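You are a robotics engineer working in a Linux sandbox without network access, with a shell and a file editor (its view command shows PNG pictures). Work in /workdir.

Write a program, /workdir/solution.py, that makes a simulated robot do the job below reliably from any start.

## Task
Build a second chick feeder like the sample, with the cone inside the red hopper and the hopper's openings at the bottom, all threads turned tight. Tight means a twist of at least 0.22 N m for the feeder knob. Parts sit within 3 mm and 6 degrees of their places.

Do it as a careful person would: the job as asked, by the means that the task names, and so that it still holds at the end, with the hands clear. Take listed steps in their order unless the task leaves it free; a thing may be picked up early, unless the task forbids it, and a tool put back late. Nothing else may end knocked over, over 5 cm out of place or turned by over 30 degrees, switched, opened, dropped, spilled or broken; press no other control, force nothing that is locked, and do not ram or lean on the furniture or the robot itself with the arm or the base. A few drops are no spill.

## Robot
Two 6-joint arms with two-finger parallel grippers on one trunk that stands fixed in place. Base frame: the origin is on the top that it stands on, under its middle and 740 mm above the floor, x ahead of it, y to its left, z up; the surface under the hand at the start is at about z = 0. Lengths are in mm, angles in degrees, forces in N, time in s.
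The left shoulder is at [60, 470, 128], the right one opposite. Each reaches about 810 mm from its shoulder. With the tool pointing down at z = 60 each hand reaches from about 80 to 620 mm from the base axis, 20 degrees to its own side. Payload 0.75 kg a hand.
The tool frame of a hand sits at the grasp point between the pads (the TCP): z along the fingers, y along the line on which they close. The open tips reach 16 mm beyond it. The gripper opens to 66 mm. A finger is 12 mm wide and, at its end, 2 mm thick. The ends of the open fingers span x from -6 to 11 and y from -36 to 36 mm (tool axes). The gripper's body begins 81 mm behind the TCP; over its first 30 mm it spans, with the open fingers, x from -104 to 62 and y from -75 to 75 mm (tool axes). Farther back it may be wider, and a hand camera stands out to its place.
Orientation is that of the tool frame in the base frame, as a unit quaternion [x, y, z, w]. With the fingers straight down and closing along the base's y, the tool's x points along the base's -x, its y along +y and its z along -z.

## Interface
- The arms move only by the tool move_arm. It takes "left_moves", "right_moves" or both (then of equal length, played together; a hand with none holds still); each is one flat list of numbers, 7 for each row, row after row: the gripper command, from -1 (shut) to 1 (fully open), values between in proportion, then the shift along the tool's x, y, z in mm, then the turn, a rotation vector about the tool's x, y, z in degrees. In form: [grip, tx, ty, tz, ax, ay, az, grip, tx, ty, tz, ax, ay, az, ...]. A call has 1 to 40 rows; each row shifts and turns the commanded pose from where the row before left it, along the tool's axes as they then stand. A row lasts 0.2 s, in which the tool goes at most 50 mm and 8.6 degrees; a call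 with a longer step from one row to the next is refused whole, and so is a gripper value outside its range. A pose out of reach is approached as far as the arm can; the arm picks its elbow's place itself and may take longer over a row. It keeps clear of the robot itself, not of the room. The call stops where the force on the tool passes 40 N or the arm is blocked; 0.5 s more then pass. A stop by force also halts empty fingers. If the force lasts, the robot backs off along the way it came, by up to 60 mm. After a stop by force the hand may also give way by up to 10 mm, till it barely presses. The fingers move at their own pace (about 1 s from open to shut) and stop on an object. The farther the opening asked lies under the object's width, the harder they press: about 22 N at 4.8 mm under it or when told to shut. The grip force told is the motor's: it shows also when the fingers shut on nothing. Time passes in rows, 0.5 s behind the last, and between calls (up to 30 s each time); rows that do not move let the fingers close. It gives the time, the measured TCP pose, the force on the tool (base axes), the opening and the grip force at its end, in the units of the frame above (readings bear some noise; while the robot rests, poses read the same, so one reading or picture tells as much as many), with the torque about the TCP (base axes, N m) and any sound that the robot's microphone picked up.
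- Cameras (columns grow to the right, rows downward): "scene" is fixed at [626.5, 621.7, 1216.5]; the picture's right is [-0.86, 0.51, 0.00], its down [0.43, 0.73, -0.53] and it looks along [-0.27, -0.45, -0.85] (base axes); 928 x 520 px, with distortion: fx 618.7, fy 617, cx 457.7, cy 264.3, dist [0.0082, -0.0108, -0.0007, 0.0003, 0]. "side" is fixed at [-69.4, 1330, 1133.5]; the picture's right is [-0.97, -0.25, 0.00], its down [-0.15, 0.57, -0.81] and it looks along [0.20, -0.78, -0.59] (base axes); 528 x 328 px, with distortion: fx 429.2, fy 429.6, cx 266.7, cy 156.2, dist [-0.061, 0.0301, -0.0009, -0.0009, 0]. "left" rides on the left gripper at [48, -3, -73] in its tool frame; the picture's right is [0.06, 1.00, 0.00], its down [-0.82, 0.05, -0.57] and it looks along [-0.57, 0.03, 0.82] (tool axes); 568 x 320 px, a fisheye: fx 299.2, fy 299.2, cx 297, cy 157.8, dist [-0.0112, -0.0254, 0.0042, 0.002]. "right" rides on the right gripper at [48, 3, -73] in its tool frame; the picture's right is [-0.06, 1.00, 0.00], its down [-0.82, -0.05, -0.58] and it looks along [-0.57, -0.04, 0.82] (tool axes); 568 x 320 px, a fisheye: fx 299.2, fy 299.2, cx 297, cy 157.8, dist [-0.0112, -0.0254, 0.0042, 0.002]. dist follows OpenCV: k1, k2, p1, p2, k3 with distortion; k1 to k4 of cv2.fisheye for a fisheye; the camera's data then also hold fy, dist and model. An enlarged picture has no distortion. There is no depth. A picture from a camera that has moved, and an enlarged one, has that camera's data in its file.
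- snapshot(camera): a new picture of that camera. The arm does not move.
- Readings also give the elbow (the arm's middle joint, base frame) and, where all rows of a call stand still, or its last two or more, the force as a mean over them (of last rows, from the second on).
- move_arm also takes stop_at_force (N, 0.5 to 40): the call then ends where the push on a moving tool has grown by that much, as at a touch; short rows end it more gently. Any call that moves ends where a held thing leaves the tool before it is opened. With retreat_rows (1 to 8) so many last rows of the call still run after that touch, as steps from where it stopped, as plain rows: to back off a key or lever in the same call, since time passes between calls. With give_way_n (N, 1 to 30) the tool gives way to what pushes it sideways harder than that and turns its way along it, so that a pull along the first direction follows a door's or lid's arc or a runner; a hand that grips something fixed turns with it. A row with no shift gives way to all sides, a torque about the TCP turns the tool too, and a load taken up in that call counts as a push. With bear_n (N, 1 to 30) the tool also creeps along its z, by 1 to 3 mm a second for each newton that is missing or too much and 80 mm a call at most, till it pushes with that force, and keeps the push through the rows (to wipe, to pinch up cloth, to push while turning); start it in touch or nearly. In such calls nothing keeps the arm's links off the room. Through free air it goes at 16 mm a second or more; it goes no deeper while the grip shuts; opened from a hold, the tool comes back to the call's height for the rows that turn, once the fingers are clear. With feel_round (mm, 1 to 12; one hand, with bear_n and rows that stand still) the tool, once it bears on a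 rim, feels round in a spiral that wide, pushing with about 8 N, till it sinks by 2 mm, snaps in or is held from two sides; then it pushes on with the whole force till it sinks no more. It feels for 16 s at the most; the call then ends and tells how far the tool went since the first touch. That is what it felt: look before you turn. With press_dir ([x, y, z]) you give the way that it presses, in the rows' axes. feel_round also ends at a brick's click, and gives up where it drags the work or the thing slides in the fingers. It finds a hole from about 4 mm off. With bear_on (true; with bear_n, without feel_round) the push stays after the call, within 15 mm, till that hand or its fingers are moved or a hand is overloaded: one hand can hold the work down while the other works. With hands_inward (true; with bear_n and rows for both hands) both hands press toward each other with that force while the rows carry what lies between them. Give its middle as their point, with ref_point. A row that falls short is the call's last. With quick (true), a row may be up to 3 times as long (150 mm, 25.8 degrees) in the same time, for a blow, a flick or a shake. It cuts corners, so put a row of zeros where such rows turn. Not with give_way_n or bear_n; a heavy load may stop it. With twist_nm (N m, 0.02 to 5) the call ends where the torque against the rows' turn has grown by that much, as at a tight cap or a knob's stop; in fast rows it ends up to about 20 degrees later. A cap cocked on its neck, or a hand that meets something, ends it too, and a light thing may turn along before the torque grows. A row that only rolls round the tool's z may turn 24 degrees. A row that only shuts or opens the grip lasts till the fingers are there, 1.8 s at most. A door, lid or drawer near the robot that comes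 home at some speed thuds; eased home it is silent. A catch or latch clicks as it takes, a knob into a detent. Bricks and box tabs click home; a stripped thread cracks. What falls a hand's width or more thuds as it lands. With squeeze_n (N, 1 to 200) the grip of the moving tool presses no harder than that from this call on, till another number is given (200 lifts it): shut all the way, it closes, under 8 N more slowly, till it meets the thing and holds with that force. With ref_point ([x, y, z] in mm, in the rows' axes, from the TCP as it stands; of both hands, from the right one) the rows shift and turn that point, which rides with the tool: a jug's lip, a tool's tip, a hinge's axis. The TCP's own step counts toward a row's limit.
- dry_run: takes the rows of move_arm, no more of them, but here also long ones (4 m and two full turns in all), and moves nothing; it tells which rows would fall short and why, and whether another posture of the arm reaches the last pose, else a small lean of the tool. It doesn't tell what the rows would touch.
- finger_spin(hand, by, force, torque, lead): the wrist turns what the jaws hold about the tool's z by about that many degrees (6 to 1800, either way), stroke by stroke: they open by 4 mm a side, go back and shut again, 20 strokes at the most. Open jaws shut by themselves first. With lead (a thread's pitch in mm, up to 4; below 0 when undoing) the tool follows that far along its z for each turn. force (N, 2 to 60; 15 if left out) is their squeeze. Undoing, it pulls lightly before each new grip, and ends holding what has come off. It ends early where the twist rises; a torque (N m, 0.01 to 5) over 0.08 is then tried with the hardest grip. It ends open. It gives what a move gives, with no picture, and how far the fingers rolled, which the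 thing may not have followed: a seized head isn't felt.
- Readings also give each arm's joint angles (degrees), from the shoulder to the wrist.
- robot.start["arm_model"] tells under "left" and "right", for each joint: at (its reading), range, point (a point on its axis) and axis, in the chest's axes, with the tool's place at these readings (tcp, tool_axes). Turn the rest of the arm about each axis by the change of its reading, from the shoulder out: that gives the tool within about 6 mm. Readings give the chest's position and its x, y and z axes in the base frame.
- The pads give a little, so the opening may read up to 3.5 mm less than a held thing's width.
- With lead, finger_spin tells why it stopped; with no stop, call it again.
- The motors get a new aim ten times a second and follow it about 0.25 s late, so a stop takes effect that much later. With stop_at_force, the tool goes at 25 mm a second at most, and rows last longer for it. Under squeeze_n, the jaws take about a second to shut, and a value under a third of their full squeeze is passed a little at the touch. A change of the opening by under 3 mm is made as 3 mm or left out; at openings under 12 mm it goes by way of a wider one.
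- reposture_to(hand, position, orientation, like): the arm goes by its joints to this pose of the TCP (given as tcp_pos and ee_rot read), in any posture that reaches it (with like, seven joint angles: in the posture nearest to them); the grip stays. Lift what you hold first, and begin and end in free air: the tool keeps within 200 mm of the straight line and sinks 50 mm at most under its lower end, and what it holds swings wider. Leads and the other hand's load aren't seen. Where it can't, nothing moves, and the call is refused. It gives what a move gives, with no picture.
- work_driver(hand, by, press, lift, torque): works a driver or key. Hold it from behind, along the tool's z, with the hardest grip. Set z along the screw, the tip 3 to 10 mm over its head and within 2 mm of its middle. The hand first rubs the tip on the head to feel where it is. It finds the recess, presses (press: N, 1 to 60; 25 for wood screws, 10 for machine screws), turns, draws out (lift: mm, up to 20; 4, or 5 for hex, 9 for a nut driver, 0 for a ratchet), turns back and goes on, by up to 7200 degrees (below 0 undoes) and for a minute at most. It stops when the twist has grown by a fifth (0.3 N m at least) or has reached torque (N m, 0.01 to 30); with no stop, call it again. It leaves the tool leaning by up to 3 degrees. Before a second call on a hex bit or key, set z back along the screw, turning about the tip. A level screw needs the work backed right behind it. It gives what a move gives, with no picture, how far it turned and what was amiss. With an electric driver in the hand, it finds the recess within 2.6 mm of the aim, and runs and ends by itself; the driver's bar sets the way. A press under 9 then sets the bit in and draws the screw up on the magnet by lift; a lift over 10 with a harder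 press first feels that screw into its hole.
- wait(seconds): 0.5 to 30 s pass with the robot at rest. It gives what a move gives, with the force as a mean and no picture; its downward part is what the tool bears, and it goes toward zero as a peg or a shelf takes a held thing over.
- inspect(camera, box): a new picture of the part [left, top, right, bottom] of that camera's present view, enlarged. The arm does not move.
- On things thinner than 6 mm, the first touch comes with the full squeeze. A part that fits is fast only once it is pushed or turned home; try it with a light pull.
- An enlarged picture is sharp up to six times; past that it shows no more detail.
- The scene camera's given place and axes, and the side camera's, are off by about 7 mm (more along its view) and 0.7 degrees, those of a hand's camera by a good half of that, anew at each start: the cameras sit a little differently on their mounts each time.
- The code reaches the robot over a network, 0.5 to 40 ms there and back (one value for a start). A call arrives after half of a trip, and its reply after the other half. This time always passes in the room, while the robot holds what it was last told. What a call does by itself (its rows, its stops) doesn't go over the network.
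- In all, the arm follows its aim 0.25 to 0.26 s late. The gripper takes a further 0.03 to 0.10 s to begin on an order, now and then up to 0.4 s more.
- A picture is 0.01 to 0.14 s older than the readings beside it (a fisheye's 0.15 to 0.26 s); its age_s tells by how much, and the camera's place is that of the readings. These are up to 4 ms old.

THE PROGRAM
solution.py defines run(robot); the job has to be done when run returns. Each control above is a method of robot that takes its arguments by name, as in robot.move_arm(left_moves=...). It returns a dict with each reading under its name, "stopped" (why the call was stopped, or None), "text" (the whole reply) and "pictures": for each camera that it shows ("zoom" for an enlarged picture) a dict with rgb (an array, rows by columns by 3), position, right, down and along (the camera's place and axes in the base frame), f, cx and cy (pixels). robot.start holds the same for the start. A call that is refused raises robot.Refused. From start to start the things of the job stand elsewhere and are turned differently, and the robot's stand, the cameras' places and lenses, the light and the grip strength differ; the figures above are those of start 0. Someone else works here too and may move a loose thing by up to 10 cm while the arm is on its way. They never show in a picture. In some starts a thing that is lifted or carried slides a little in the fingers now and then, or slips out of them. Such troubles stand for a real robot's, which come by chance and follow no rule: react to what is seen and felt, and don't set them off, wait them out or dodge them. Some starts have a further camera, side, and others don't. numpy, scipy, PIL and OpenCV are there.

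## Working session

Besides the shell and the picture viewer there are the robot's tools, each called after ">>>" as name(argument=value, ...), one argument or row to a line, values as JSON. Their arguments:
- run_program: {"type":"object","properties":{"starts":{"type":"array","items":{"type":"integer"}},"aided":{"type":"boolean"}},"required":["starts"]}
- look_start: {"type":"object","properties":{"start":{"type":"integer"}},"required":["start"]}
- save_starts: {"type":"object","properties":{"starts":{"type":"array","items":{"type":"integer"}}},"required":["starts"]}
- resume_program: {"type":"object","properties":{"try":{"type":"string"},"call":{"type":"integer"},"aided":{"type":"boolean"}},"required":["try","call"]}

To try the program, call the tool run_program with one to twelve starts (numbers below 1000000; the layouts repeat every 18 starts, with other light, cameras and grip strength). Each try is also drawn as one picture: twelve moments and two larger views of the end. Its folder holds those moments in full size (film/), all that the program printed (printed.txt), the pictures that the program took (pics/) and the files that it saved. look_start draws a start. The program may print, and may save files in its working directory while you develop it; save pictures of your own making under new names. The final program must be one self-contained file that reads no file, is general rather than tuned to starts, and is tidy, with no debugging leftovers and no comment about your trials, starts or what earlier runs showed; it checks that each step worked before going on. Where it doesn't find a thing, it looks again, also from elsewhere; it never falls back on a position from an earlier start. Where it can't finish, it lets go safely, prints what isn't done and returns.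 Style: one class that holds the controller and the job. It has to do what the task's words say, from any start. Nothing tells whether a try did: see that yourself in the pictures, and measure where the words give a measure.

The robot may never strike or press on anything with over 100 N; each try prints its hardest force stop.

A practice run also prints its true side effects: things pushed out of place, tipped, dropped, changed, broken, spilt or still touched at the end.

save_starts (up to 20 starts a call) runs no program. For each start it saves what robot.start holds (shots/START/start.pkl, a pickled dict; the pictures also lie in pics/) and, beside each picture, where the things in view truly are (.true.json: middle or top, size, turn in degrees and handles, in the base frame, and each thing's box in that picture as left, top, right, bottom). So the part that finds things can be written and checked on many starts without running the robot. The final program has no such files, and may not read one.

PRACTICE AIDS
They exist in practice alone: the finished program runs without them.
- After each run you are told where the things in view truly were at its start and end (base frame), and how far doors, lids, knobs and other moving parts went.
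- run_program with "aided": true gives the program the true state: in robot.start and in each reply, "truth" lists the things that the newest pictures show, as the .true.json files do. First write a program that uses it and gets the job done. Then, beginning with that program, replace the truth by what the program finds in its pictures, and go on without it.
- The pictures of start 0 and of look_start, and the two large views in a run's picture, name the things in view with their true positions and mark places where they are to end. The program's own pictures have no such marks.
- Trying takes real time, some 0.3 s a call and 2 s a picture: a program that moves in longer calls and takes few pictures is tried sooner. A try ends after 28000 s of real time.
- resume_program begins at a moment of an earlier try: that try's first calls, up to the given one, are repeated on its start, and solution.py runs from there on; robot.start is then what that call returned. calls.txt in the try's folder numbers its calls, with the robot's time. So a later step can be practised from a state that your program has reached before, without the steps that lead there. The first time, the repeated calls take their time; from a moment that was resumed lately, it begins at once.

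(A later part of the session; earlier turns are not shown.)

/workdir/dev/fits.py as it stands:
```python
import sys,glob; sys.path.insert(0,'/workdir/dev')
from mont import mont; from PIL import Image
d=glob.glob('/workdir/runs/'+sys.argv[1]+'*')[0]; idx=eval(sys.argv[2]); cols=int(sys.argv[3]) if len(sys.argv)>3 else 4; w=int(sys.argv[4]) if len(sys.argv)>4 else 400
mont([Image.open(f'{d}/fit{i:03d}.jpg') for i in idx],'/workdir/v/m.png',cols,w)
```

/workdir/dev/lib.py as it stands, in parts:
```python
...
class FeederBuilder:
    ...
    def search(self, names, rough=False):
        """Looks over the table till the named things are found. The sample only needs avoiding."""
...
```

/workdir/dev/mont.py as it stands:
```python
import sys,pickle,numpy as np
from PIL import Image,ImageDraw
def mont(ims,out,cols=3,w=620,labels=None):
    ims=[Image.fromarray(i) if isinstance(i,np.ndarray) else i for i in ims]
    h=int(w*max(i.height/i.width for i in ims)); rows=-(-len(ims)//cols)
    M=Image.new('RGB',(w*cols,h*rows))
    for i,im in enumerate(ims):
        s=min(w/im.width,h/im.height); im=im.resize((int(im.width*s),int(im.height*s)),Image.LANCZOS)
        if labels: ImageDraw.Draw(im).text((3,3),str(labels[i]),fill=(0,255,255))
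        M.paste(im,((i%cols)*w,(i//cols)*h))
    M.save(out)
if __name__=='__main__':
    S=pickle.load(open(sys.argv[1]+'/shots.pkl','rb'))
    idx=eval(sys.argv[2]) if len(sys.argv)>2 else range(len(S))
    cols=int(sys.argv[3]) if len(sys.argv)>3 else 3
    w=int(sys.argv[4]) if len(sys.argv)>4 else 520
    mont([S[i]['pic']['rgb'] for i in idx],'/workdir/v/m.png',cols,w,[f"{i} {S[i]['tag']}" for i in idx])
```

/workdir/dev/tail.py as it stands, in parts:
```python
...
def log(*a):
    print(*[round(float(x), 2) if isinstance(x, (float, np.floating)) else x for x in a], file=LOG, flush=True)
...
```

```bash
cd /workdir; sed -n 70,100p runs/037_start50/log.txt | cut -c1-170; echo ...; sed -n 395,430p runs/037_start50/log.txt | cut -c1-170; echo; echo == 51; sed -n 44,96p runs/037_start51/log.txt | cut -c1-170
```

```text
   -> left tilt 0.0 aside 0.0 short 0 merit 20.03 head -50.15
[118 t199] pick left bar [248. 401.   4.] [ 0.  0. 71.]  32 0
   fit46 bar 0.81 n166 [249.4 399.6   3.6] yaw 0.6 lean 0.4 d [ 0.7 -1.  -0.5]
   fit47 bar 0.88 n169 [249.  399.9   3.4] yaw 0.6 lean 0.2 d [-0.5  0.2 -0.2]
[124 t212] advance left [249. 400.  74.]  8 
    -> 0.4 tool [249.8 400.   74.8] F [0.9 0.  1.4] w 32.2
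    -> None tool [250.6 400.5 108.9] F [ 0.9 -0.1 -1.7] w 14.6 part [251.  399.9  38.1] yaw -50.3 lean 0.5
[135 t227] mate left [-62.  30.  12.]
   DROP bar [250.1 402.3  58.5] yaw -50.4 lean 0.5
   RAISED mate the bar isn't between the fingers any more
   RAISED install the bar isn't between the fingers any more
[138 t230] install bar [-62.  30.  12.]
[141 t235] find bar [-62.  30.  12.]
[141 t235] look_at_rack
   fit48 bar 0.21 n173 [251.8 395.5   3.5] yaw 0.6 lean 0.2 d [ 2.7 -4.3  0.1]
[145 t240] find_fallen left  bar
   anyhow49 bar 1s [236. 310.   5.]
   fit50 bar 0.31 n151 [240.4 265.7   1.2] yaw 51.2 lean 84.1 d [1.6 2.3 0.8]
   anyhow51 bar 2s [300. 392.  28.]
   fit52 bar 0.20 n176 [263.2 362.3  33.6] yaw -137.2 lean 91.6 d [-1.7  1.9  4.4]
[150 t252] find_fallen right  bar
   anyhow53 bar 1s
   anyhow54 bar 4s [259. 319.  70.] [286. 384.  59.] [279. 442.  30.]
   fit55 bar 0.54 n114 [258.3 323.8  19.8] yaw 15.5 lean 12.6 d [ 4.5 13.5 -4.5]
   fit56 bar 0.58 n130 [283.9 380.   12.8] yaw -0.4 lean 9.4 d [1.3 3.3 0.4]
   fit57 bar 0.30 n75 [251.1 410.2  47.9] yaw -140.8 lean 109.2 d [2.5 0.7 2. ]
[156 t268] find_fallen left  bar
   anyhow58 bar 2s
   anyhow59 bar 6s [338. 418.   8.] [265.  42.  22.] [ 477. -260.   16.]
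   fit60 bar 0.28 n83 [338.8 370.3  11.6] yaw -92.2 lean 93.6 d [ 1.8 -1.3  0.4]
   fit61 bar 0.33 n55 [215.1  22.6  25.1] yaw -150.2 lean 98.7 d [-8.8  2.7 -4.4]
...
[623 t996] advance right [ 221. -180.   22.]  8 
    -> 0.2 tool [ 220.  -181.6   21.3] F [-1.9 -1.2  1.5] w 63.8
    -> None tool [ 223.1 -177.7   59.4] F [-0.4  1.1 -3.4] w 56.6 part [ 225.2 -174.3   37.9] yaw 60.6 lean 1.2
[631 t1007] mate right [  0.   0. 128.]
   DROP lid [158.2  24.2 193.6] yaw 72.0 lean 1.2
   TEXT 633 heard: thud
   RAISED mate the lid isn't between the fingers any more
   RAISED install the lid isn't between the fingers any more
[634 t1015] install lid [  0.   0. 128.]
[637 t1020] find lid [  0.   0. 128.]
[637 t1020] look_at_seat lid [  0.   0. 128.]
   fit170 bar+cone+dish+ring+tube 0.74 n813 [213.3   8.3   0.2] yaw 137.1 lean 0.2 d [ 0.2  0.  -0.6]
[640 t1030] is_seated left lid [  0.   0. 128.]
   fit171 lid 0.28 n265 [213.1   7.6 130.3] yaw 137.1 lean 2.5 d [ 0.1 -0.5  1.6]
   -> is_seated False
   fit172 lid 0.47 n205 [208.8  19.1 122.3] yaw 131.0 lean 18.5 d [ -4.3  14.1 -13. ]
   fit173 bar+cone+dish+ring+tube 0.71 n836 [213.2   8.2   0.9] yaw 137.1 lean 0.5 d [0.  0.3 0.7]
[645 t1042] is_seated right lid [  0.   0. 128.]
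   fit174 lid 0.30 n266 [213.7   9.8 130.1] yaw 137.1 lean 2.1 d [0.1 0.  0.7]
   -> is_seated False
   fit175 lid 0.78 n200 [212.3   8.9 125. ] yaw 134.3 lean 1.0 d [ -1.1  -0.4 -10.4]
   -> look_at_seat False
   -> find False
[647 t1042] plan lid [213.   9. 129.]
   RAISED install no hand can fit the lid
[647 t1042] install lid [  0.   0. 128.]
[647 t1042] plan lid [213.   9. 129.]
   RAISED install no hand can fit the lid
[647 t1042] install lid [  0.   0. 128.]
[647 t1042] plan lid [213.   9. 129.]
   RAISED install no hand can fit the lid
[647 t1042] install lid [  0.   0. 128.]
[647 t1042] plan lid [213.   9. 129.]
   RAISED install no hand can fit the lid
left offsets [ 0.81 -0.12 -0.11 -1.05  2.76 -0.61] mount [-6.35  4.58  7.2 ]
right offsets [ 0.19 -0.13  0.06  0.04  0.81 -1.54] mount [-5.28  1.38  8.5 ]

== 51
   fit39 tube 0.96 n233 [83.7 86.4 -1. ] yaw 87.8 lean 0.3 d [ 0.   0.8 -1. ]
[64 t108] install cone [ 0.  0. 10.]
[64 t108] plan cone [348.  78.  10.]
   -> left tilt 45.0 aside 0.0 short 0 merit 19.46 head -97.61
[64 t108] pick left cone [416. 322.  -1.] [-6.  0. 46.]  32 0
   fit40 cone 0.18 n155 [422.2 294.5  -0.4] yaw 161.0 lean 0.1 d [  6.4 -27.2   0.2]
   RAISED pick the cone isn't where it was
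   RAISED install the cone isn't where it was
[67 t120] install cone [ 0.  0. 10.]
[67 t120] find cone [ 0.  0. 10.]
[69 t125] find_fallen left  cone
   anyhow41 cone 1s [378. 247.  21.] [369. 226.  23.] [372. 199.  14.]
   fit42 cone 0.84 n187 [378.4 248.6   0.4] yaw 0.3 lean 0.1 d [-0.1  1.9  3.6]
   fit43 cone 0.05 n105 [378.  250.1  48.8] yaw -179.7 lean 177.8 d [0.  0.7 0.5]
   fit44 cone 0.39 n165 [389.6 220.9  42.6] yaw 0.1 lean 109.2 d [-2.  -4.3 12. ]
   fit45 cone 0.35 n155 [396.7 202.2  19.9] yaw -0.0 lean 109.2 d [ 1.8  4.7 -2.3]
   -> find_fallen 0.84 [378.4 248.6   0.4] yaw 0.3 lean 0.1
   fit46 cone 0.84 n166 [378.4 248.3  -0.2] yaw 121.2 lean 0.1 d [ 1.5  1.3 -0.2]
   -> find False
[73 t125] plan cone [348.  78.  10.]
   -> left tilt 45.0 aside 0.0 short 0 merit 19.08 head -124.84
[73 t125] pick left cone [378. 248.  -0.] [-6.  0. 46.]  32 0
   fit47 cone 0.98 n182 [377.9 247.3   1.4] yaw 121.6 lean 0.3 d [-0.6 -1.   1.6]
   fit48 cone 0.99 n183 [378.2 247.3   1.4] yaw 121.6 lean 0.3 d [0.2 0.  0. ]
   RAISED pick the cone isn't where it was
   RAISED install the cone isn't where it was
[79 t139] install cone [ 0.  0. 10.]
[79 t139] find cone [ 0.  0. 10.]
[81 t146] find_fallen left  cone
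   anyhow49 cone 1s [378. 247.  22.] [393. 263.  15.] [310. 173.  19.]
   fit50 cone 0.89 n211 [378.2 248.2  -0.2] yaw 1.4 lean 0.1 d [0.4 0.9 1.8]
   fit51 cone 0.02 n143 [377.9 248.8  47.4] yaw -178.6 lean 179.5 d [-0.2  0.3 -0.3]
   fit52 cone 0.22 n242 [375.3 251.4  20. ] yaw -145.8 lean 108.7 d [ 1.5 -0.5 -2.8]
   fit53 cone 0.33 n145 [310.4 151.   28.3] yaw -75.9 lean 111.8 d [0.9 0.2 0.2]
   -> find_fallen 0.89 [378.2 248.2  -0.2] yaw 1.4 lean 0.1
   fit54 cone 0.87 n187 [378.2 248.2  -0.4] yaw 144.8 lean 0.1 d [ 1.4  1.2 -0.4]
   -> find False
[85 t146] plan cone [348.  78.  10.]
   -> left tilt 45.0 aside 0.0 short 0 merit 19.08 head -124.86
[85 t146] pick left cone [378. 248.  -0.] [-6.  0. 46.]  32 0
   fit55 cone 0.98 n185 [378.1 247.2   1.4] yaw 145.0 lean 0.3 d [-0.2 -1.   1.8]
   fit56 cone 0.99 n185 [378.1 247.5   1.5] yaw 145.1 lean 0.3 d [-0.   0.2  0.1]
[91 t159] advance left [381. 253.  48.]  8 
    -> 0.3 tool [380.4 253.9  47.9] F [ 1.6 -0.1  1.2] w 39.9
    -> None tool [381.5 251.6  82.1] F [-0.2  0.  -2.7] w 15.8 part [379.1 246.2  34.5] yaw -124.8 lean 0.2
[99 t170] mate left [ 0.  0. 10.]
   STOPPED move_arm stopped in row 15 (left hand): the held thing left the tool; the commanded pose is now the measured one
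   TEXT 100 heard: thud
   RAISED mate the cone isn't between the fingers any more
   RAISED install the cone isn't between the fingers any more
[100 t173] install cone [ 0.  0. 10.]
[103 t178] find cone [ 0.  0. 10.]
[105 t181] find_fallen left  cone
```

```bash
cd /workdir; sed -n 350,385p runs/037_start51/log.txt | cut -c1-170; echo ...; sed -n 456,468p runs/037_start51/log.txt | cut -c1-170; echo == 47; sed -n 72,118p runs/037_start47/log.txt | cut -c1-170
```

```text
[539 t796] plan ring [347.  76.  90.]
   -> right tilt 50.0 aside 57.3 short 0 merit 16.34 head 149.95
[539 t796] pick right ring [ 134. -194.   -3.] [-7. 57. 18.]  32 0
   fit139 ring 0.90 n398 [ 131.8 -194.4    1.1] yaw 113.4 lean 0.7 d [-2.7 -0.7  4. ]
   RAISED pick the ring isn't where it was
   RAISED install the ring isn't where it was
[543 t807] install ring [ 0.  0. 90.]
[543 t807] find ring [ 0.  0. 90.]
[545 t813] find_fallen right  ring
   anyhow140 ring 0s
   anyhow141 ring 1s [339.  58.  16.]
   fit142 ring 0.50 n264 [339.7  64.6   5. ] yaw 3.2 lean 4.0 d [ 0.6  6.6 -4.7]
   fit143 ring 0.85 n590 [ 134.6 -192.7   -1.7] yaw -92.3 lean 0.1 d [ 3.1  1.5 -1.7]
   -> find False
[547 t813] plan ring [347.  76.  90.]
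   -> right tilt 50.0 aside 57.3 short 0 merit 16.29 head 149.94
[547 t813] pick right ring [ 135. -193.   -2.] [-7. 57. 18.]  32 0
   fit144 ring 0.90 n418 [ 131.8 -194.4    1. ] yaw -92.3 lean 0.7 d [-2.9 -1.7  2.7]
   fit145 ring 0.93 n289 [ 131.9 -194.4    1.3] yaw -92.3 lean 0.7 d [0.1 0.  0.3]
[553 t827] advance right [ 109. -247.   20.]  8 
    -> -0.5 tool [ 109.  -247.4   18.8] F [0.3 0.  0.3] w 65.5
    -> None tool [ 109.2 -245.5   53.1] F [-0.7 -0.3 -4.2] w 56.5 part [ 132.3 -192.6   35.8] yaw -92.3 lean 1.0
[561 t838] mate right [ 0.  0. 90.]
   STOPPED move_arm stopped in row 15 (right hand): the held thing left the tool; the commanded pose is now the measured one
   TEXT 563 heard: thud
   RAISED mate the ring isn't between the fingers any more
   RAISED install the ring isn't between the fingers any more
[563 t846] install ring [ 0.  0. 90.]
[566 t850] find ring [ 0.  0. 90.]
[568 t854] find_fallen right  ring
   anyhow146 ring 0s
   anyhow147 ring 1s
   fit148 ring 0.88 n601 [ 186.4 -186.3   -1.7] yaw -104.7 lean 0.1 d [ 1.   2.  -1.7]
   -> find False
[569 t854] plan ring [347.  76.  90.]
   -> left tilt 50.0 aside 57.3 short 0 merit 17.36 head -94.1
...
   -> right tilt 30.0 aside 0.0 short 0 merit 9.84 head 27.22
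[683 t1020] pick right lid [ 430. -135.   -1.] [-4.  0. 21.]  32 0
   fit168 lid 1.00 n234 [ 431.1 -138.     1.3] yaw 122.7 lean 0.2 d [ 1.6 -3.1  2.3]
   fit169 lid 1.00 n231 [ 431.5 -138.4    1.9] yaw 121.3 lean 0.2 d [ 0.4 -0.4  0.6]
[690 t1035] advance right [ 428. -141.   23.]  8 
    -> -0.4 tool [ 428.5 -140.2   22.8] F [-1.9 -1.8  1.5] w 65.9
    -> None tool [ 428.4 -139.6   55.3] F [-0.3  0.5 -2.9] w 55.6 part [ 431.  -138.7   34.2] yaw 27.2 lean 0.1
[699 t1047] mate right [  0.   0. 128.]
   STOPPED move_arm stopped in row 4 (right hand): the held thing left the tool; the commanded pose is now the measured one
   RAISED mate the lid isn't between the fingers any more
   RAISED install the lid isn't between the fingers any more
[700 t1049] install lid [  0.   0. 128.]
[703 t1054] find lid [  0.   0. 128.]
== 47
[118 t193] advance left [257. 301.  74.]  8 
    -> 0.1 tool [257.3 301.6  74.1] F [ 0.9 -0.1  1.7] w 32.0
    -> None tool [259.3 300.4 108.4] F [ 0.5 -0.3 -2.1] w 14.9 part [259.4 299.9  38.3] yaw -55.5 lean 0.5
[130 t208] mate left [-62. -30.  12.]
   fit46 bar 0.67 n156 [-1.1  0.7 69.7] yaw 179.5 lean 179.2 d [-0.7  1.2 -0.4]
   fit47 cone+dish 0.87 n311 [276.9  38.6   0.1] yaw 110.9 lean 0.1 d [ 0.3 -0.3 -0.1]
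[134 t218] advance left [326.  -9.  99.] 
    -> -0.7 tool [325.9  -8.7  97.9] F [ 3.  -6.2  5. ] w 14.9 part [326.7  -8.7  28.2] yaw -76.2 lean 0.0
[137 t221] advance left [326.  -9.  92.] 
    -> 6.4 tool [325.4 -10.1  98. ] F [ 2.5 -5.3 10.3] w 14.9 part [326.9 -11.5  28.3] yaw -76.4 lean 1.3
   fit48 bar 0.62 n158 [-1.2  1.6 69.3] yaw 179.5 lean 178.8 d [-0.1  0.2 -0.3]
   fit49 cone+dish 0.85 n404 [276.9  38.6   0. ] yaw 110.9 lean 0.1 d [-0.1  0.  -0. ]
[144 t229] advance left [326.  -9.  98.] 
    -> -0.7 tool [326.7  -8.7  97.6] F [ 2.8 -4.9  9.9] w 14.9 part [327.5  -8.8  28.2] yaw -76.5 lean 0.2
[148 t232] advance left [326.  -9.  91.] 
    -> -1.1 tool [326.2  -8.4  90.2] F [ 3.2 -4.8 12.7] w 14.9 part [327.2  -9.4  20.8] yaw -76.6 lean 0.9
[153 t237] seat left [326.  -9.  81.]
[153 t237] advance left [326.  -9.  81.]  10
    -> -3.1 tool [325.9  -7.6  78.2] F [ 2.9 -5.1 12.3] w 14.9 part [327.1  -8.7   8.8] yaw -76.4 lean 1.0
    -> None tool [325.9  -7.6  78.2] F [ 2.9 -5.1 12.3] w 14.9 part [327.1  -8.7   8.8] yaw -76.4 lean 1.0
[160 t246] is_seated left bar [-62. -30.  12.]
   fit50 bar 0.18 n180 [327.2 -10.3  19.7] yaw 110.9 lean 1.2 d [ 0.5 -0.6  7.7]
   -> is_seated False
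   RAISED install the bar isn't seen on its seat
[161 t246] install bar [-62. -30.  12.]
[161 t246] find bar [-62. -30.  12.]
[161 t246] look_at_seat bar [-62. -30.  12.]
   fit51 cone+dish 0.86 n526 [276.3  38.8   0.1] yaw 111.0 lean 0.1 d [-0.7  0.3  0.1]
[164 t257] is_seated right bar [-62. -30.  12.]
   fit52 bar 0.11 n183 [326.9  -8.6  15.8] yaw 111.0 lean 0.3 d [0.5 0.  3.6]
   -> is_seated False
   fit53 bar 0.19 n120 [331.9 -13.5   1.6] yaw 111.0 lean 2.2 d [  3.6  -5.2 -16.6]
   fit54 cone+dish 0.91 n486 [276.7  38.7  -0.4] yaw 111.0 lean 0.1 d [ 0.3 -0.2 -0.5]
[169 t267] is_seated left bar [-62. -30.  12.]
   fit55 bar 0.05 n185 [327.   -9.1  15.3] yaw 111.0 lean 0.3 d [ 0.2 -0.3  3.6]
   -> is_seated False
   fit56 bar 0.24 n90 [323.3  -5.5 -35.3] yaw 114.9 lean 18.1 d [-15.9  10.8 -55.4]
   -> look_at_seat False
[174 t276] find_fallen right  bar
   anyhow57 bar 2s [387. -54.   5.] [364. -54.  13.] [274. -53.  44.]
   fit58 bar 0.88 n185 [402.2 -98.8   7.8] yaw -143.5 lean 90.2 d [-2.  -0.7  2.4]
   fit59 bar 0.19 n151 [394.  -76.4  12. ] yaw -41.9 lean 91.1 d [-5.5  8.4 -1.5]
   fit60 bar 0.35 n156 [262.6 -37.8   0.1] yaw 5.8 lean 15.4 d [-2.4  6.2  1.4]
   -> find_fallen 0.88 [402.2 -98.8   7.8] yaw -143.5 lean 90.2
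   -> find False
[177 t276] pick_fallen bar [327.  -9.  12.]
[177 t276] pick right bar [368. -11.   8.] [-8.  0. 70.] 
```

```bash
cd /workdir; python3 - <<'EOF'
import re,glob
for f in sorted(glob.glob('runs/028_*/log.txt')+glob.glob('runs/037_*/log.txt')):
    L=open(f).read().split('\n'); out=[]; gaps=[]
    for i,l in enumerate(L):
        if re.search(r'\] mate ',l):
            for m in L[i+1:i+3]:
                g=re.match(r'\s+fit\d+ (\w+) ([\d.]+) .* d \[(.*)\]',m)
                if g:
                    d=[float(x) for x in g[3].split()]; n=sum(x*x for x in d)**.5
                    out.append(f"{g[1][0]}{n:.0f}"+('!' if float(g[2])<0.6 else '')); break
        if re.search(r'\] seat ',l) and i+2<len(L):
            g=re.match(r'\s+-> (\S+) tool .* F \[(.*?)\] w (\S+)',L[i+2])
            if g and 13<float(g[3])<15.5: gaps.append(f"{g[1]}/{float(g[2].split()[2]):.0f}")
    print(f[5:16],' '.join(out),'|',' '.join(gaps))
EOF
cd dev; python3 fits.py 037_start47 "[46,47,48,49,50]" 3 520; cp ../v/m.png ../v/m1.png;  python3 fits.py 037_start50 "[48,49,175]" 3 520
```

```text
028_start36 c0 b0 b1 b1 b2 b0 b1 b1 r3 t1 l2 k1 | 0.6/3 -0.5/4 -0.1/7 -0.4/3 -0.3/12 -0.4/8 -0.5/11
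028_start37  | 
028_start38 c2 b1 b1 b1 b1 b1 b1 b1 r1 t1 l1 k1 | -0.2/9 5.7/1 0.0/5 -0.5/9 -0.4/8 -0.5/12 0.0/10
028_start39 c0 b0 b1 b0 b1 b1 b0 b0 r2 t1 l1 k1 | -0.1/8 0.0/4 0.2/5 0.0/13 0.6/7 -0.2/10 0.3/12
028_start40 c1 b1 b1 b3 b1 b1 b1 b1 r4 t5 l2 k1 | 5.3/2 0.6/1 -0.2/8 0.2/6 -0.3/10 -0.3/12 0.0/7
028_start41  | 
028_start42 c1 b1 b1 b1 b1 b1 b1 b0 r1 t0 l1 k0 | -0.2/7 0.1/10 -0.7/9 0.3/12 -0.1/13 -0.5/8 -0.2/10
028_start43 c2 b1 b2 b1 b2 b2 b1 b1 r1 t1 l2 k1 | 0.6/3 0.3/7 -0.0/6 -0.1/14 -1.1/1 -0.1/9 0.5/10
028_start44 c2 b1 b1 b1 b1 b0 b1 b1 r1 t1 l0 k0 | 0.8/10 0.0/9 0.6/8 0.7/5 0.3/7 0.5/8 -0.1/8
028_start45 c1 b1 b1 b1 b0 b1 b1 b2 r2 t1 l0 k6 | 2.1/2 4.1/3 1.8/9 -0.2/4 0.1/15 -0.2/10 0.1/14
028_start46 c0 b1 b1 b1 b2 b2 b1 b2 r1! t1 l0 k1 | 0.2/8 0.2/9 -0.1/3 -0.1/13 -0.0/11 -0.3/8 -0.4/11
028_start47 c2 b1 b0 b0 b1 b1 b1 b1 r2 t1 l1 k0 | -0.5/7 -0.2/7 -0.2/8 -0.5/5 -0.8/8 -0.6/10 -0.5/10
037_start38 c2 b1 b1 b1 b1 b1 b1 b1 r1 t2 l1 k1 | 0.9/7 0.2/6 -0.2/6 2.8/2 -0.1/7 -0.2/10 -0.1/10
037_start47 c2 b1 b1 b1 b1 b1 b1 b0 b1 r1 t1 l1 k1 | -3.1/12 0.7/9 -0.0/12 -0.4/10 1.1/1 0.6/9 -0.6/10 -0.3/9
037_start50 c0 b1 b2 b1 b2 b1 b1 b1 r0 t1 | -0.1/6 0.2/8 -0.1/8 0.1/10 -0.1/10 -0.1/14
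037_start51 c1 b1 b1 b1 b1 b1 b1 b1 r1 t1 l1 k1 | 0.6/6 0.3/8 0.9/12 2.4/1 0.3/11 0.5/12 0.6/8
037_start52 c1 b1 b2 b1 b1 b1 b2 r3 t0 l0 | 0.1/4 0.1/12 0.2/10 -0.2/6 -0.2/11 -0.2/13
037_start53 c1 b2 b1 b2 b2 b1 b1 b1 r1 t1 l0 k2 | -0.1/6 -0.5/8 -1.1/7 0.2/13 0.5/8 -0.4/12 -0.2/9
037_start66 c1 b1 b2 b1 b2 b1 b1 b1 r1 t1 l1 k1 | 0.3/6 -0.0/4 1.5/2 -0.1/14 0.2/11 0.2/21
037_start67 c2 b1 b1 b1 b1 b1 b2 b3 r2 t0 l1 k1 | -0.2/11 -0.2/9 -0.1/12 0.1/11 0.3/9 0.9/13 -0.3/11
```

View /workdir/v/m1.png

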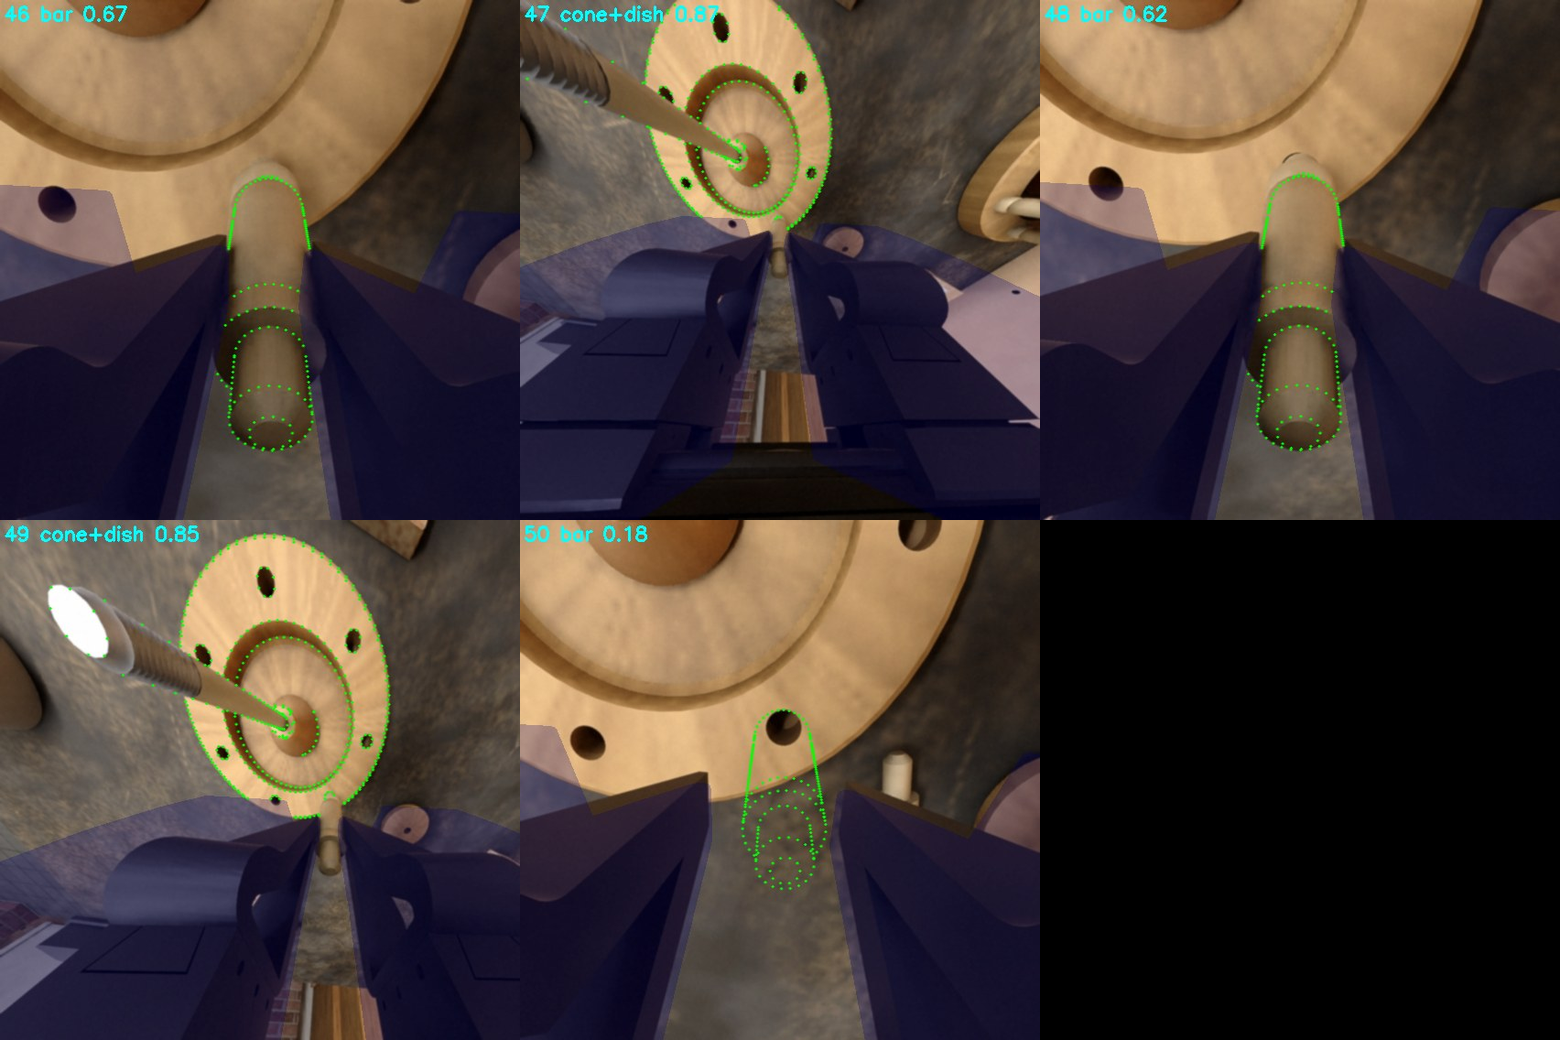

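View /workdir/v/m.png

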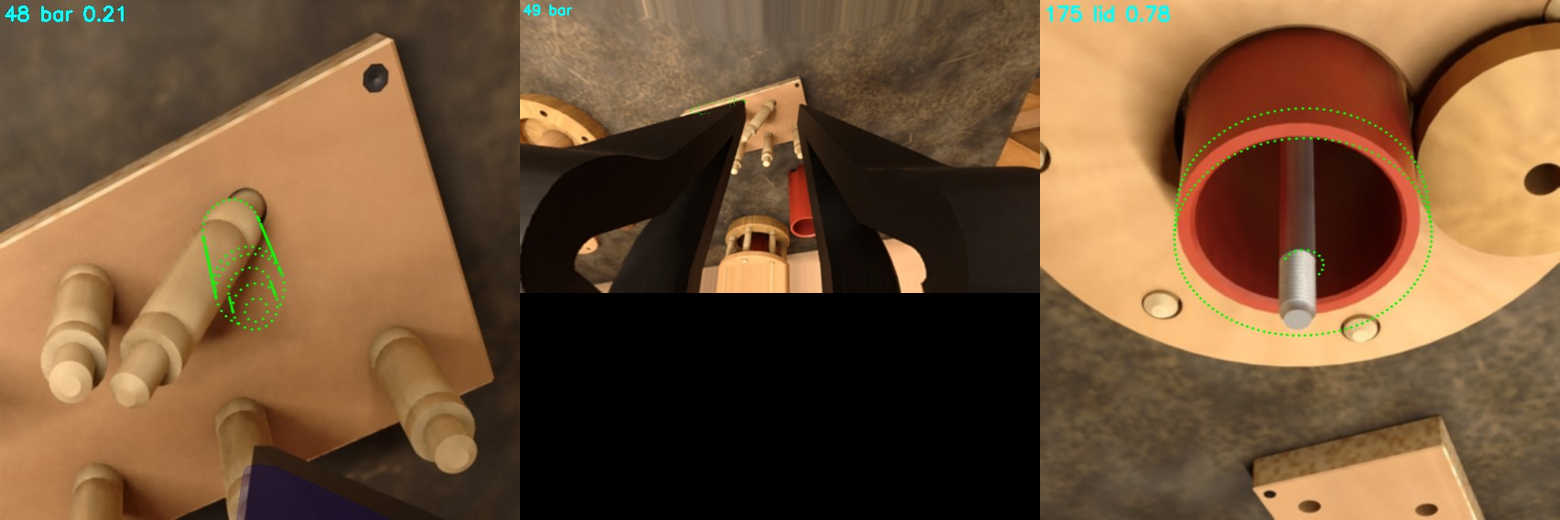

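```bash
cd /workdir; sed -n 424,498p runs/037_start47/log.txt | cut -c1-130; echo == 53; sed -n 466,482p runs/037_start53/log.txt | cut -c1-150; echo == 52; sed -n 427,470p runs/037_start52/log.txt | cut -c1-130
```

```text
[720 t1128] regrip left -150
   fit129 knob 0.95 n294 [268.6  47.9 150. ] yaw 144.7 lean 0.6 d [ 0.3  0.3 -0.1]
[724 t1138] advance left [269.  48. 176.] 
    -> -1.4 tool [268.6  48.5 174.6] F [ 2.1 -4.5  0.9] w 53.8 part [268.3  48.3 149.6] yaw 84.1 lean 0.2
    -> None tool [268.9  48.7 174.6] F [ 0.1 -1.2  0.4] w 32.7 part [268.6  47.9 150. ] yaw 84.2 lean 0.0
   STOPPED move_arm stopped in row 29 (left hand): the torque grew by the amount asked; the commanded pose is now the measured one
     roll 150 z 174.3 M -0.06 F -0.3 w 32.7
[726 t1146] twist_home left
[726 t1146] regrip left -60
   fit130 knob 0.99 n295 [269.3  49.6 149.2] yaw -146.9 lean 0.8 d [ 0.5  0.  -0.5]
[730 t1152] advance left [269.  50. 175.] 
    -> -0.8 tool [268.1  49.6 174.4] F [ 0.9 -1.5  1.3] w 53.5 part [266.9  49.5 149.8] yaw -5.4 lean 1.3
    -> None tool [268.1  49.7 174.4] F [-0.1 -0.1  0.9] w 31.0 part [269.3  49.6 149.2] yaw -5.3 lean 0.0
     roll -57 z 175.17 M 0.22 F 7.7 w 31.0
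     roll -54 z 175.06 M 0.27 F 9.8 w 31.0
     roll -51 z 175.06 M 0.3 F 7.7 w 31.0
     roll -48 z 174.36 M 0.28 F 11.6 w 31.4
     roll -45 z 173.56 M 0.33 F 6.8 w 31.7
     roll -42 z 169.16 M 0.25 F 9.5 w 32.0
     roll -39 z 169.06 M 0.29 F 3.6 w 32.3
     roll -36 z 167.97 M 0.21 F 9.3 w 32.3
     roll -39 z 166.86 M -0.03 F 11.8 w 32.3
   -> twist_home 0.3
[764 t1187] regrip left -150
   fit131 knob 0.98 n309 [269.5  48.7 149.3] yaw -26.5 lean 0.6 d [0.4 0.3 7.6]
[770 t1197] advance left [270.  49. 175.] 
    -> -0.6 tool [269.   48.9 174.7] F [ 2.5 -5.2  1.2] w 54.5 part [269.1  50.7 149.5] yaw 84.7 lean 1.5
    -> None tool [269.5  49.3 174.2] F [ 2.  -4.6  0.2] w 31.0 part [269.5  48.7 149.3] yaw 85.1 lean 0.0
   STOPPED move_arm stopped in row 3 (left hand): the torque grew by the amount asked; the commanded pose is now the measured one
     roll 150 z 174.21 M -0.23 F 0.4 w 31.0
[776 t1204] twist_home left
[776 t1204] regrip left -60
   fit132 knob 0.99 n293 [270.   48.7 149.2] yaw 81.1 lean 0.5 d [ 0.5  0.2 -0. ]
[780 t1209] advance left [270.  49. 175.] 
    -> -0.9 tool [269.5  49.2 174.3] F [-1.3  1.9 -0.9] w 53.8 part [268.9  49.1 149.4] yaw -3.4 lean 0.1
    -> None tool [269.4  49.2 174.3] F [-0.6 -0.1  0.1] w 31.4 part [270.   48.7 149.2] yaw -3.8 lean 0.0
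     roll -46 z 173.29 M 0.31 F 4.8 w 31.0
     roll -43 z 173.07 M 0.32 F 7.8 w 31.0
     roll -40 z 172.37 M 0.25 F 10.4 w 31.4
     roll -37 z 171.98 M 0.32 F 6.0 w 31.7
     roll -34 z 169.28 M 0.26 F 11.0 w 32.0
     roll -31 z 169.18 M 0.31 F 4.6 w 32.3
     roll -28 z 168.88 M 0.3 F 6.4 w 32.3
     roll -25 z 167.97 M 0.27 F 8.4 w 32.3
     roll -28 z 167.67 M 0.02 F 7.5 w 32.3
   -> twist_home 0.32
[816 t1245] regrip left -150
   fit133 knob 0.96 n305 [271.6  48.4 149.2] yaw -36.2 lean 0.6 d [1.3 0.7 6.6]
[822 t1256] advance left [272.  48. 175.] 
    -> 0.1 tool [271.8  48.6 175.3] F [ 1.5 -5.   1.2] w 54.5 part [272.2  49.3 150.3] yaw 86.5 lean 0.3
    -> None tool [272.2  49.2 174.2] F [ 0.3 -2.8 -0.4] w 32.7 part [271.6  48.4 149.2] yaw 86.1 lean 0.0
   STOPPED move_arm stopped in row 3 (left hand): the torque grew by the amount asked; the commanded pose is now the measured one
     roll 150 z 174.52 M -0.09 F 0.4 w 30.7
[827 t1261] twist_home left
[827 t1261] regrip left -60
   fit134 knob 0.99 n293 [272.2  48.2 149.2] yaw 70.7 lean 0.5 d [ 0.4 -1.7 -0.3]
[831 t1266] advance left [272.  48. 175.] 
    -> -0.7 tool [272.8  50.7 174.5] F [-0.3  0.5 -0.1] w 53.8 part [271.8  51.4 149.6] yaw -3.1 lean 0.5
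    -> None tool [271.9  50.5 174.5] F [-0.6  0.8  0.2] w 32.7 part [272.2  48.2 149.2] yaw -2.8 lean 0.0
     roll -46 z 173.7 M 0.07 F 1.3 w 31.0
     roll -43 z 173.39 M 0.17 F 6.3 w 30.7
     roll -40 z 173.28 M 0.28 F 8.8 w 30.7
     roll -37 z 173.07 M 0.39 F 11.8 w 30.7
     roll -34 z 172.87 M 0.46 F 11.2 w 31.0
     roll -31 z 172.07 M 0.34 F 9.9 w 31.4
     roll -28 z 171.77 M 0.31 F 8.6 w 31.7
     roll -25 z 170.57 M 0.29 F 10.1 w 32.0
     roll -22 z 169.88 M 0.27 F 9.1 w 32.3
     roll -19 z 169.78 M 0.32 F 3.0 w 32.7
     roll -22 z 169.78 M 0.04 F 2.7 w 32.3
   -> twist_home 0.39
[867 t1304] is_seated left knob [  0.   0. 151.]
   fit135 knob 0.92 n303 [273.7  50.1 149.1] yaw 110.8 lean 0.4 d [ 2.2  1.9 -2.3]
left offsets [0.15 0.05 0.46 0.61 0.24 2.12] mount [-4.62  1.68  0.13]
right offsets [-1.89 -0.01  0.1   3.77  1.85 -3.85] mount [-6.11 -3.25  2.06]
== 53
     roll -12 z 170.7 M 0.52 F 13.1 w 31.2
     roll -15 z 170.7 M 0.09 F 12.4 w 31.2
   -> twist_home 0.43
[803 t1275] is_seated left knob [  0.   0. 151.]
   fit138 knob 0.40 n316 [294.4  46.6 153.9] yaw 131.9 lean 1.6 d [4.8 0.2 1.9]
   -> is_seated False
   RAISED install the knob isn't seen on its seat
[804 t1275] install knob [  0.   0. 151.]
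[804 t1275] find knob [  0.   0. 151.]
[804 t1275] look_at_seat knob [  0.   0. 151.]
   fit139 bar+cone+dish+lid+ring+tube 0.71 n783 [295.2  44.1   0.8] yaw 129.5 lean 0.5 d [ 5.6 -3.3 -0.2]
   fit140 knob 0.88 n223 [294.9  44.  149.3] yaw 128.0 lean 0.8 d [-1.   0.9 -8.5]
   -> look_at_seat False
   -> find False
[807 t1278] plan knob [296.  43. 152.]
   -> left tilt 0.0 aside 0.0 short 0 merit 4.32 head -61.13
[807 t1278] pick left knob [295.  44. 149.] [ 0.  0. 26.]  0 0
== 52
   DROP knob [ 466.6 -128.2  211.6] yaw 39.9 lean 0.4
   TEXT 682 heard: thud, thud
   RAISED put_down the knob isn't between the fingers any more
   RAISED restage the knob isn't between the fingers any more
   RAISED install the knob isn't between the fingers any more
[683 t1112] install knob [  0.   0. 151.]
[686 t1116] find knob [  0.   0. 151.]
[688 t1118] find_fallen right  knob
   anyhow171 knob 1s [567.  47.  16.] [233.  28.  22.]
   fit172 knob 0.54 n146 [563.6  44.2   8.9] yaw -0.3 lean 2.9 d [-3.1 -3.8  8. ]
   fit173 knob 0.49 n76 [248.   37.   24.1] yaw -145.4 lean 87.6 d [1.9 0.8 2.8]
   anyhow174 knob 1s [238.  13.  29.]
   fit175 knob 0.43 n76 [219.6   6.4  30.8] yaw -153.3 lean 92.5 d [-4.7  0.7  1.2]
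[694 t1128] find_fallen left  knob
   anyhow176 knob 0s [569.  48.  16.]
   fit177 knob 0.54 n133 [550.6  55.1  21.3] yaw 176.1 lean 93.2 d [-4.8 -0.1  5. ]
   anyhow178 knob 0s
   fit179 knob 0.32 n147 [567.9  46.9  -0.1] yaw -178.4 lean 0.0 d [-0.5  0.6 -0.1]
[698 t1134] find_fallen left  knob
   anyhow180 knob 1s [566.  50.  15.] [250.   2.  17.] [595. -35.  15.]
   fit181 knob 0.41 n79 [559.3  59.6  15.7] yaw 134.0 lean 95.4 d [ 3.4 -1.6 -0.8]
   fit182 knob 0.54 n68 [223.3   4.6  13.5] yaw -166.0 lean 92.1 d [-11.    4.7  -4. ]
   fit183 knob 0.51 n104 [593.1 -49.8  27.2] yaw -120.7 lean 99.7 d [ 5.8 -1.9 10. ]
   anyhow184 knob 4s [243.  12.  36.]
   fit185 knob 0.31 n65 [232.2  29.7  29.5] yaw -75.1 lean 85.9 d [-5.6  3.3 -5.2]
[704 t1142] find_fallen left  knob
   anyhow186 knob 1s [567.  49.  16.] [636. -68.  19.]
   fit187 knob 0.59 n89 [558.4  61.1  16.5] yaw 40.8 lean 90.3 d [ 0.4 -0.6  0.9]
   fit188 knob 0.52 n122 [576.   35.6  17.4] yaw -117.5 lean 87.2 d [-0.2 -0.2  1.7]
   fit189 knob 0.30 n86 [624.5 -61.8  17.1] yaw -76.3 lean 87.0 d [ 1.  -3.2 -0.7]
   anyhow190 knob 4s [77. 25. 36.]
   fit191 knob 0.32 n102 [93.7 25.2 24.8] yaw 167.9 lean 87.8 d [  2.9   7.3 -10.5]
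[709 t1153] find_fallen left  knob
   anyhow192 knob 1s [255.  21.  20.] [49. 39. 15.]
   fit193 knob 0.34 n97 [271.2  28.2  20.4] yaw 55.0 lean 91.2 d [1.7 0.4 0.2]
   fit194 knob 0.42 n137 [68.9 48.4 21.2] yaw 150.1 lean 88.7 d [ 4.8 12.1  6.5]
   anyhow195 knob 6s [247.  28.  31.] [189.  53.  31.] [63. 25. 31.]
   fit196 knob 0.35 n85 [239.1  44.7  30.1] yaw 121.7 lean 94.1 d [ 0.2  3.6 -1.8]
   fit197 knob 0.29 n137 [197.3  43.7  31.5] yaw 140.4 lean 81.2 d [2.3 4.5 2.7]
   fit198 knob 0.27 n135 [76.9 35.3 30.3] yaw 34.0 lean 93.1 d [ 2.9  0.2 -1.3]
[716 t1167] find_fallen left  knob
   anyhow199 knob 0s [264.  27.  14.]
   fit200 knob 0.33 n99 [261.5  11.3  16.9] yaw 83.3 lean 86.5 d [ 2.  -0.8  3.5]
   anyhow201 knob 4s
```

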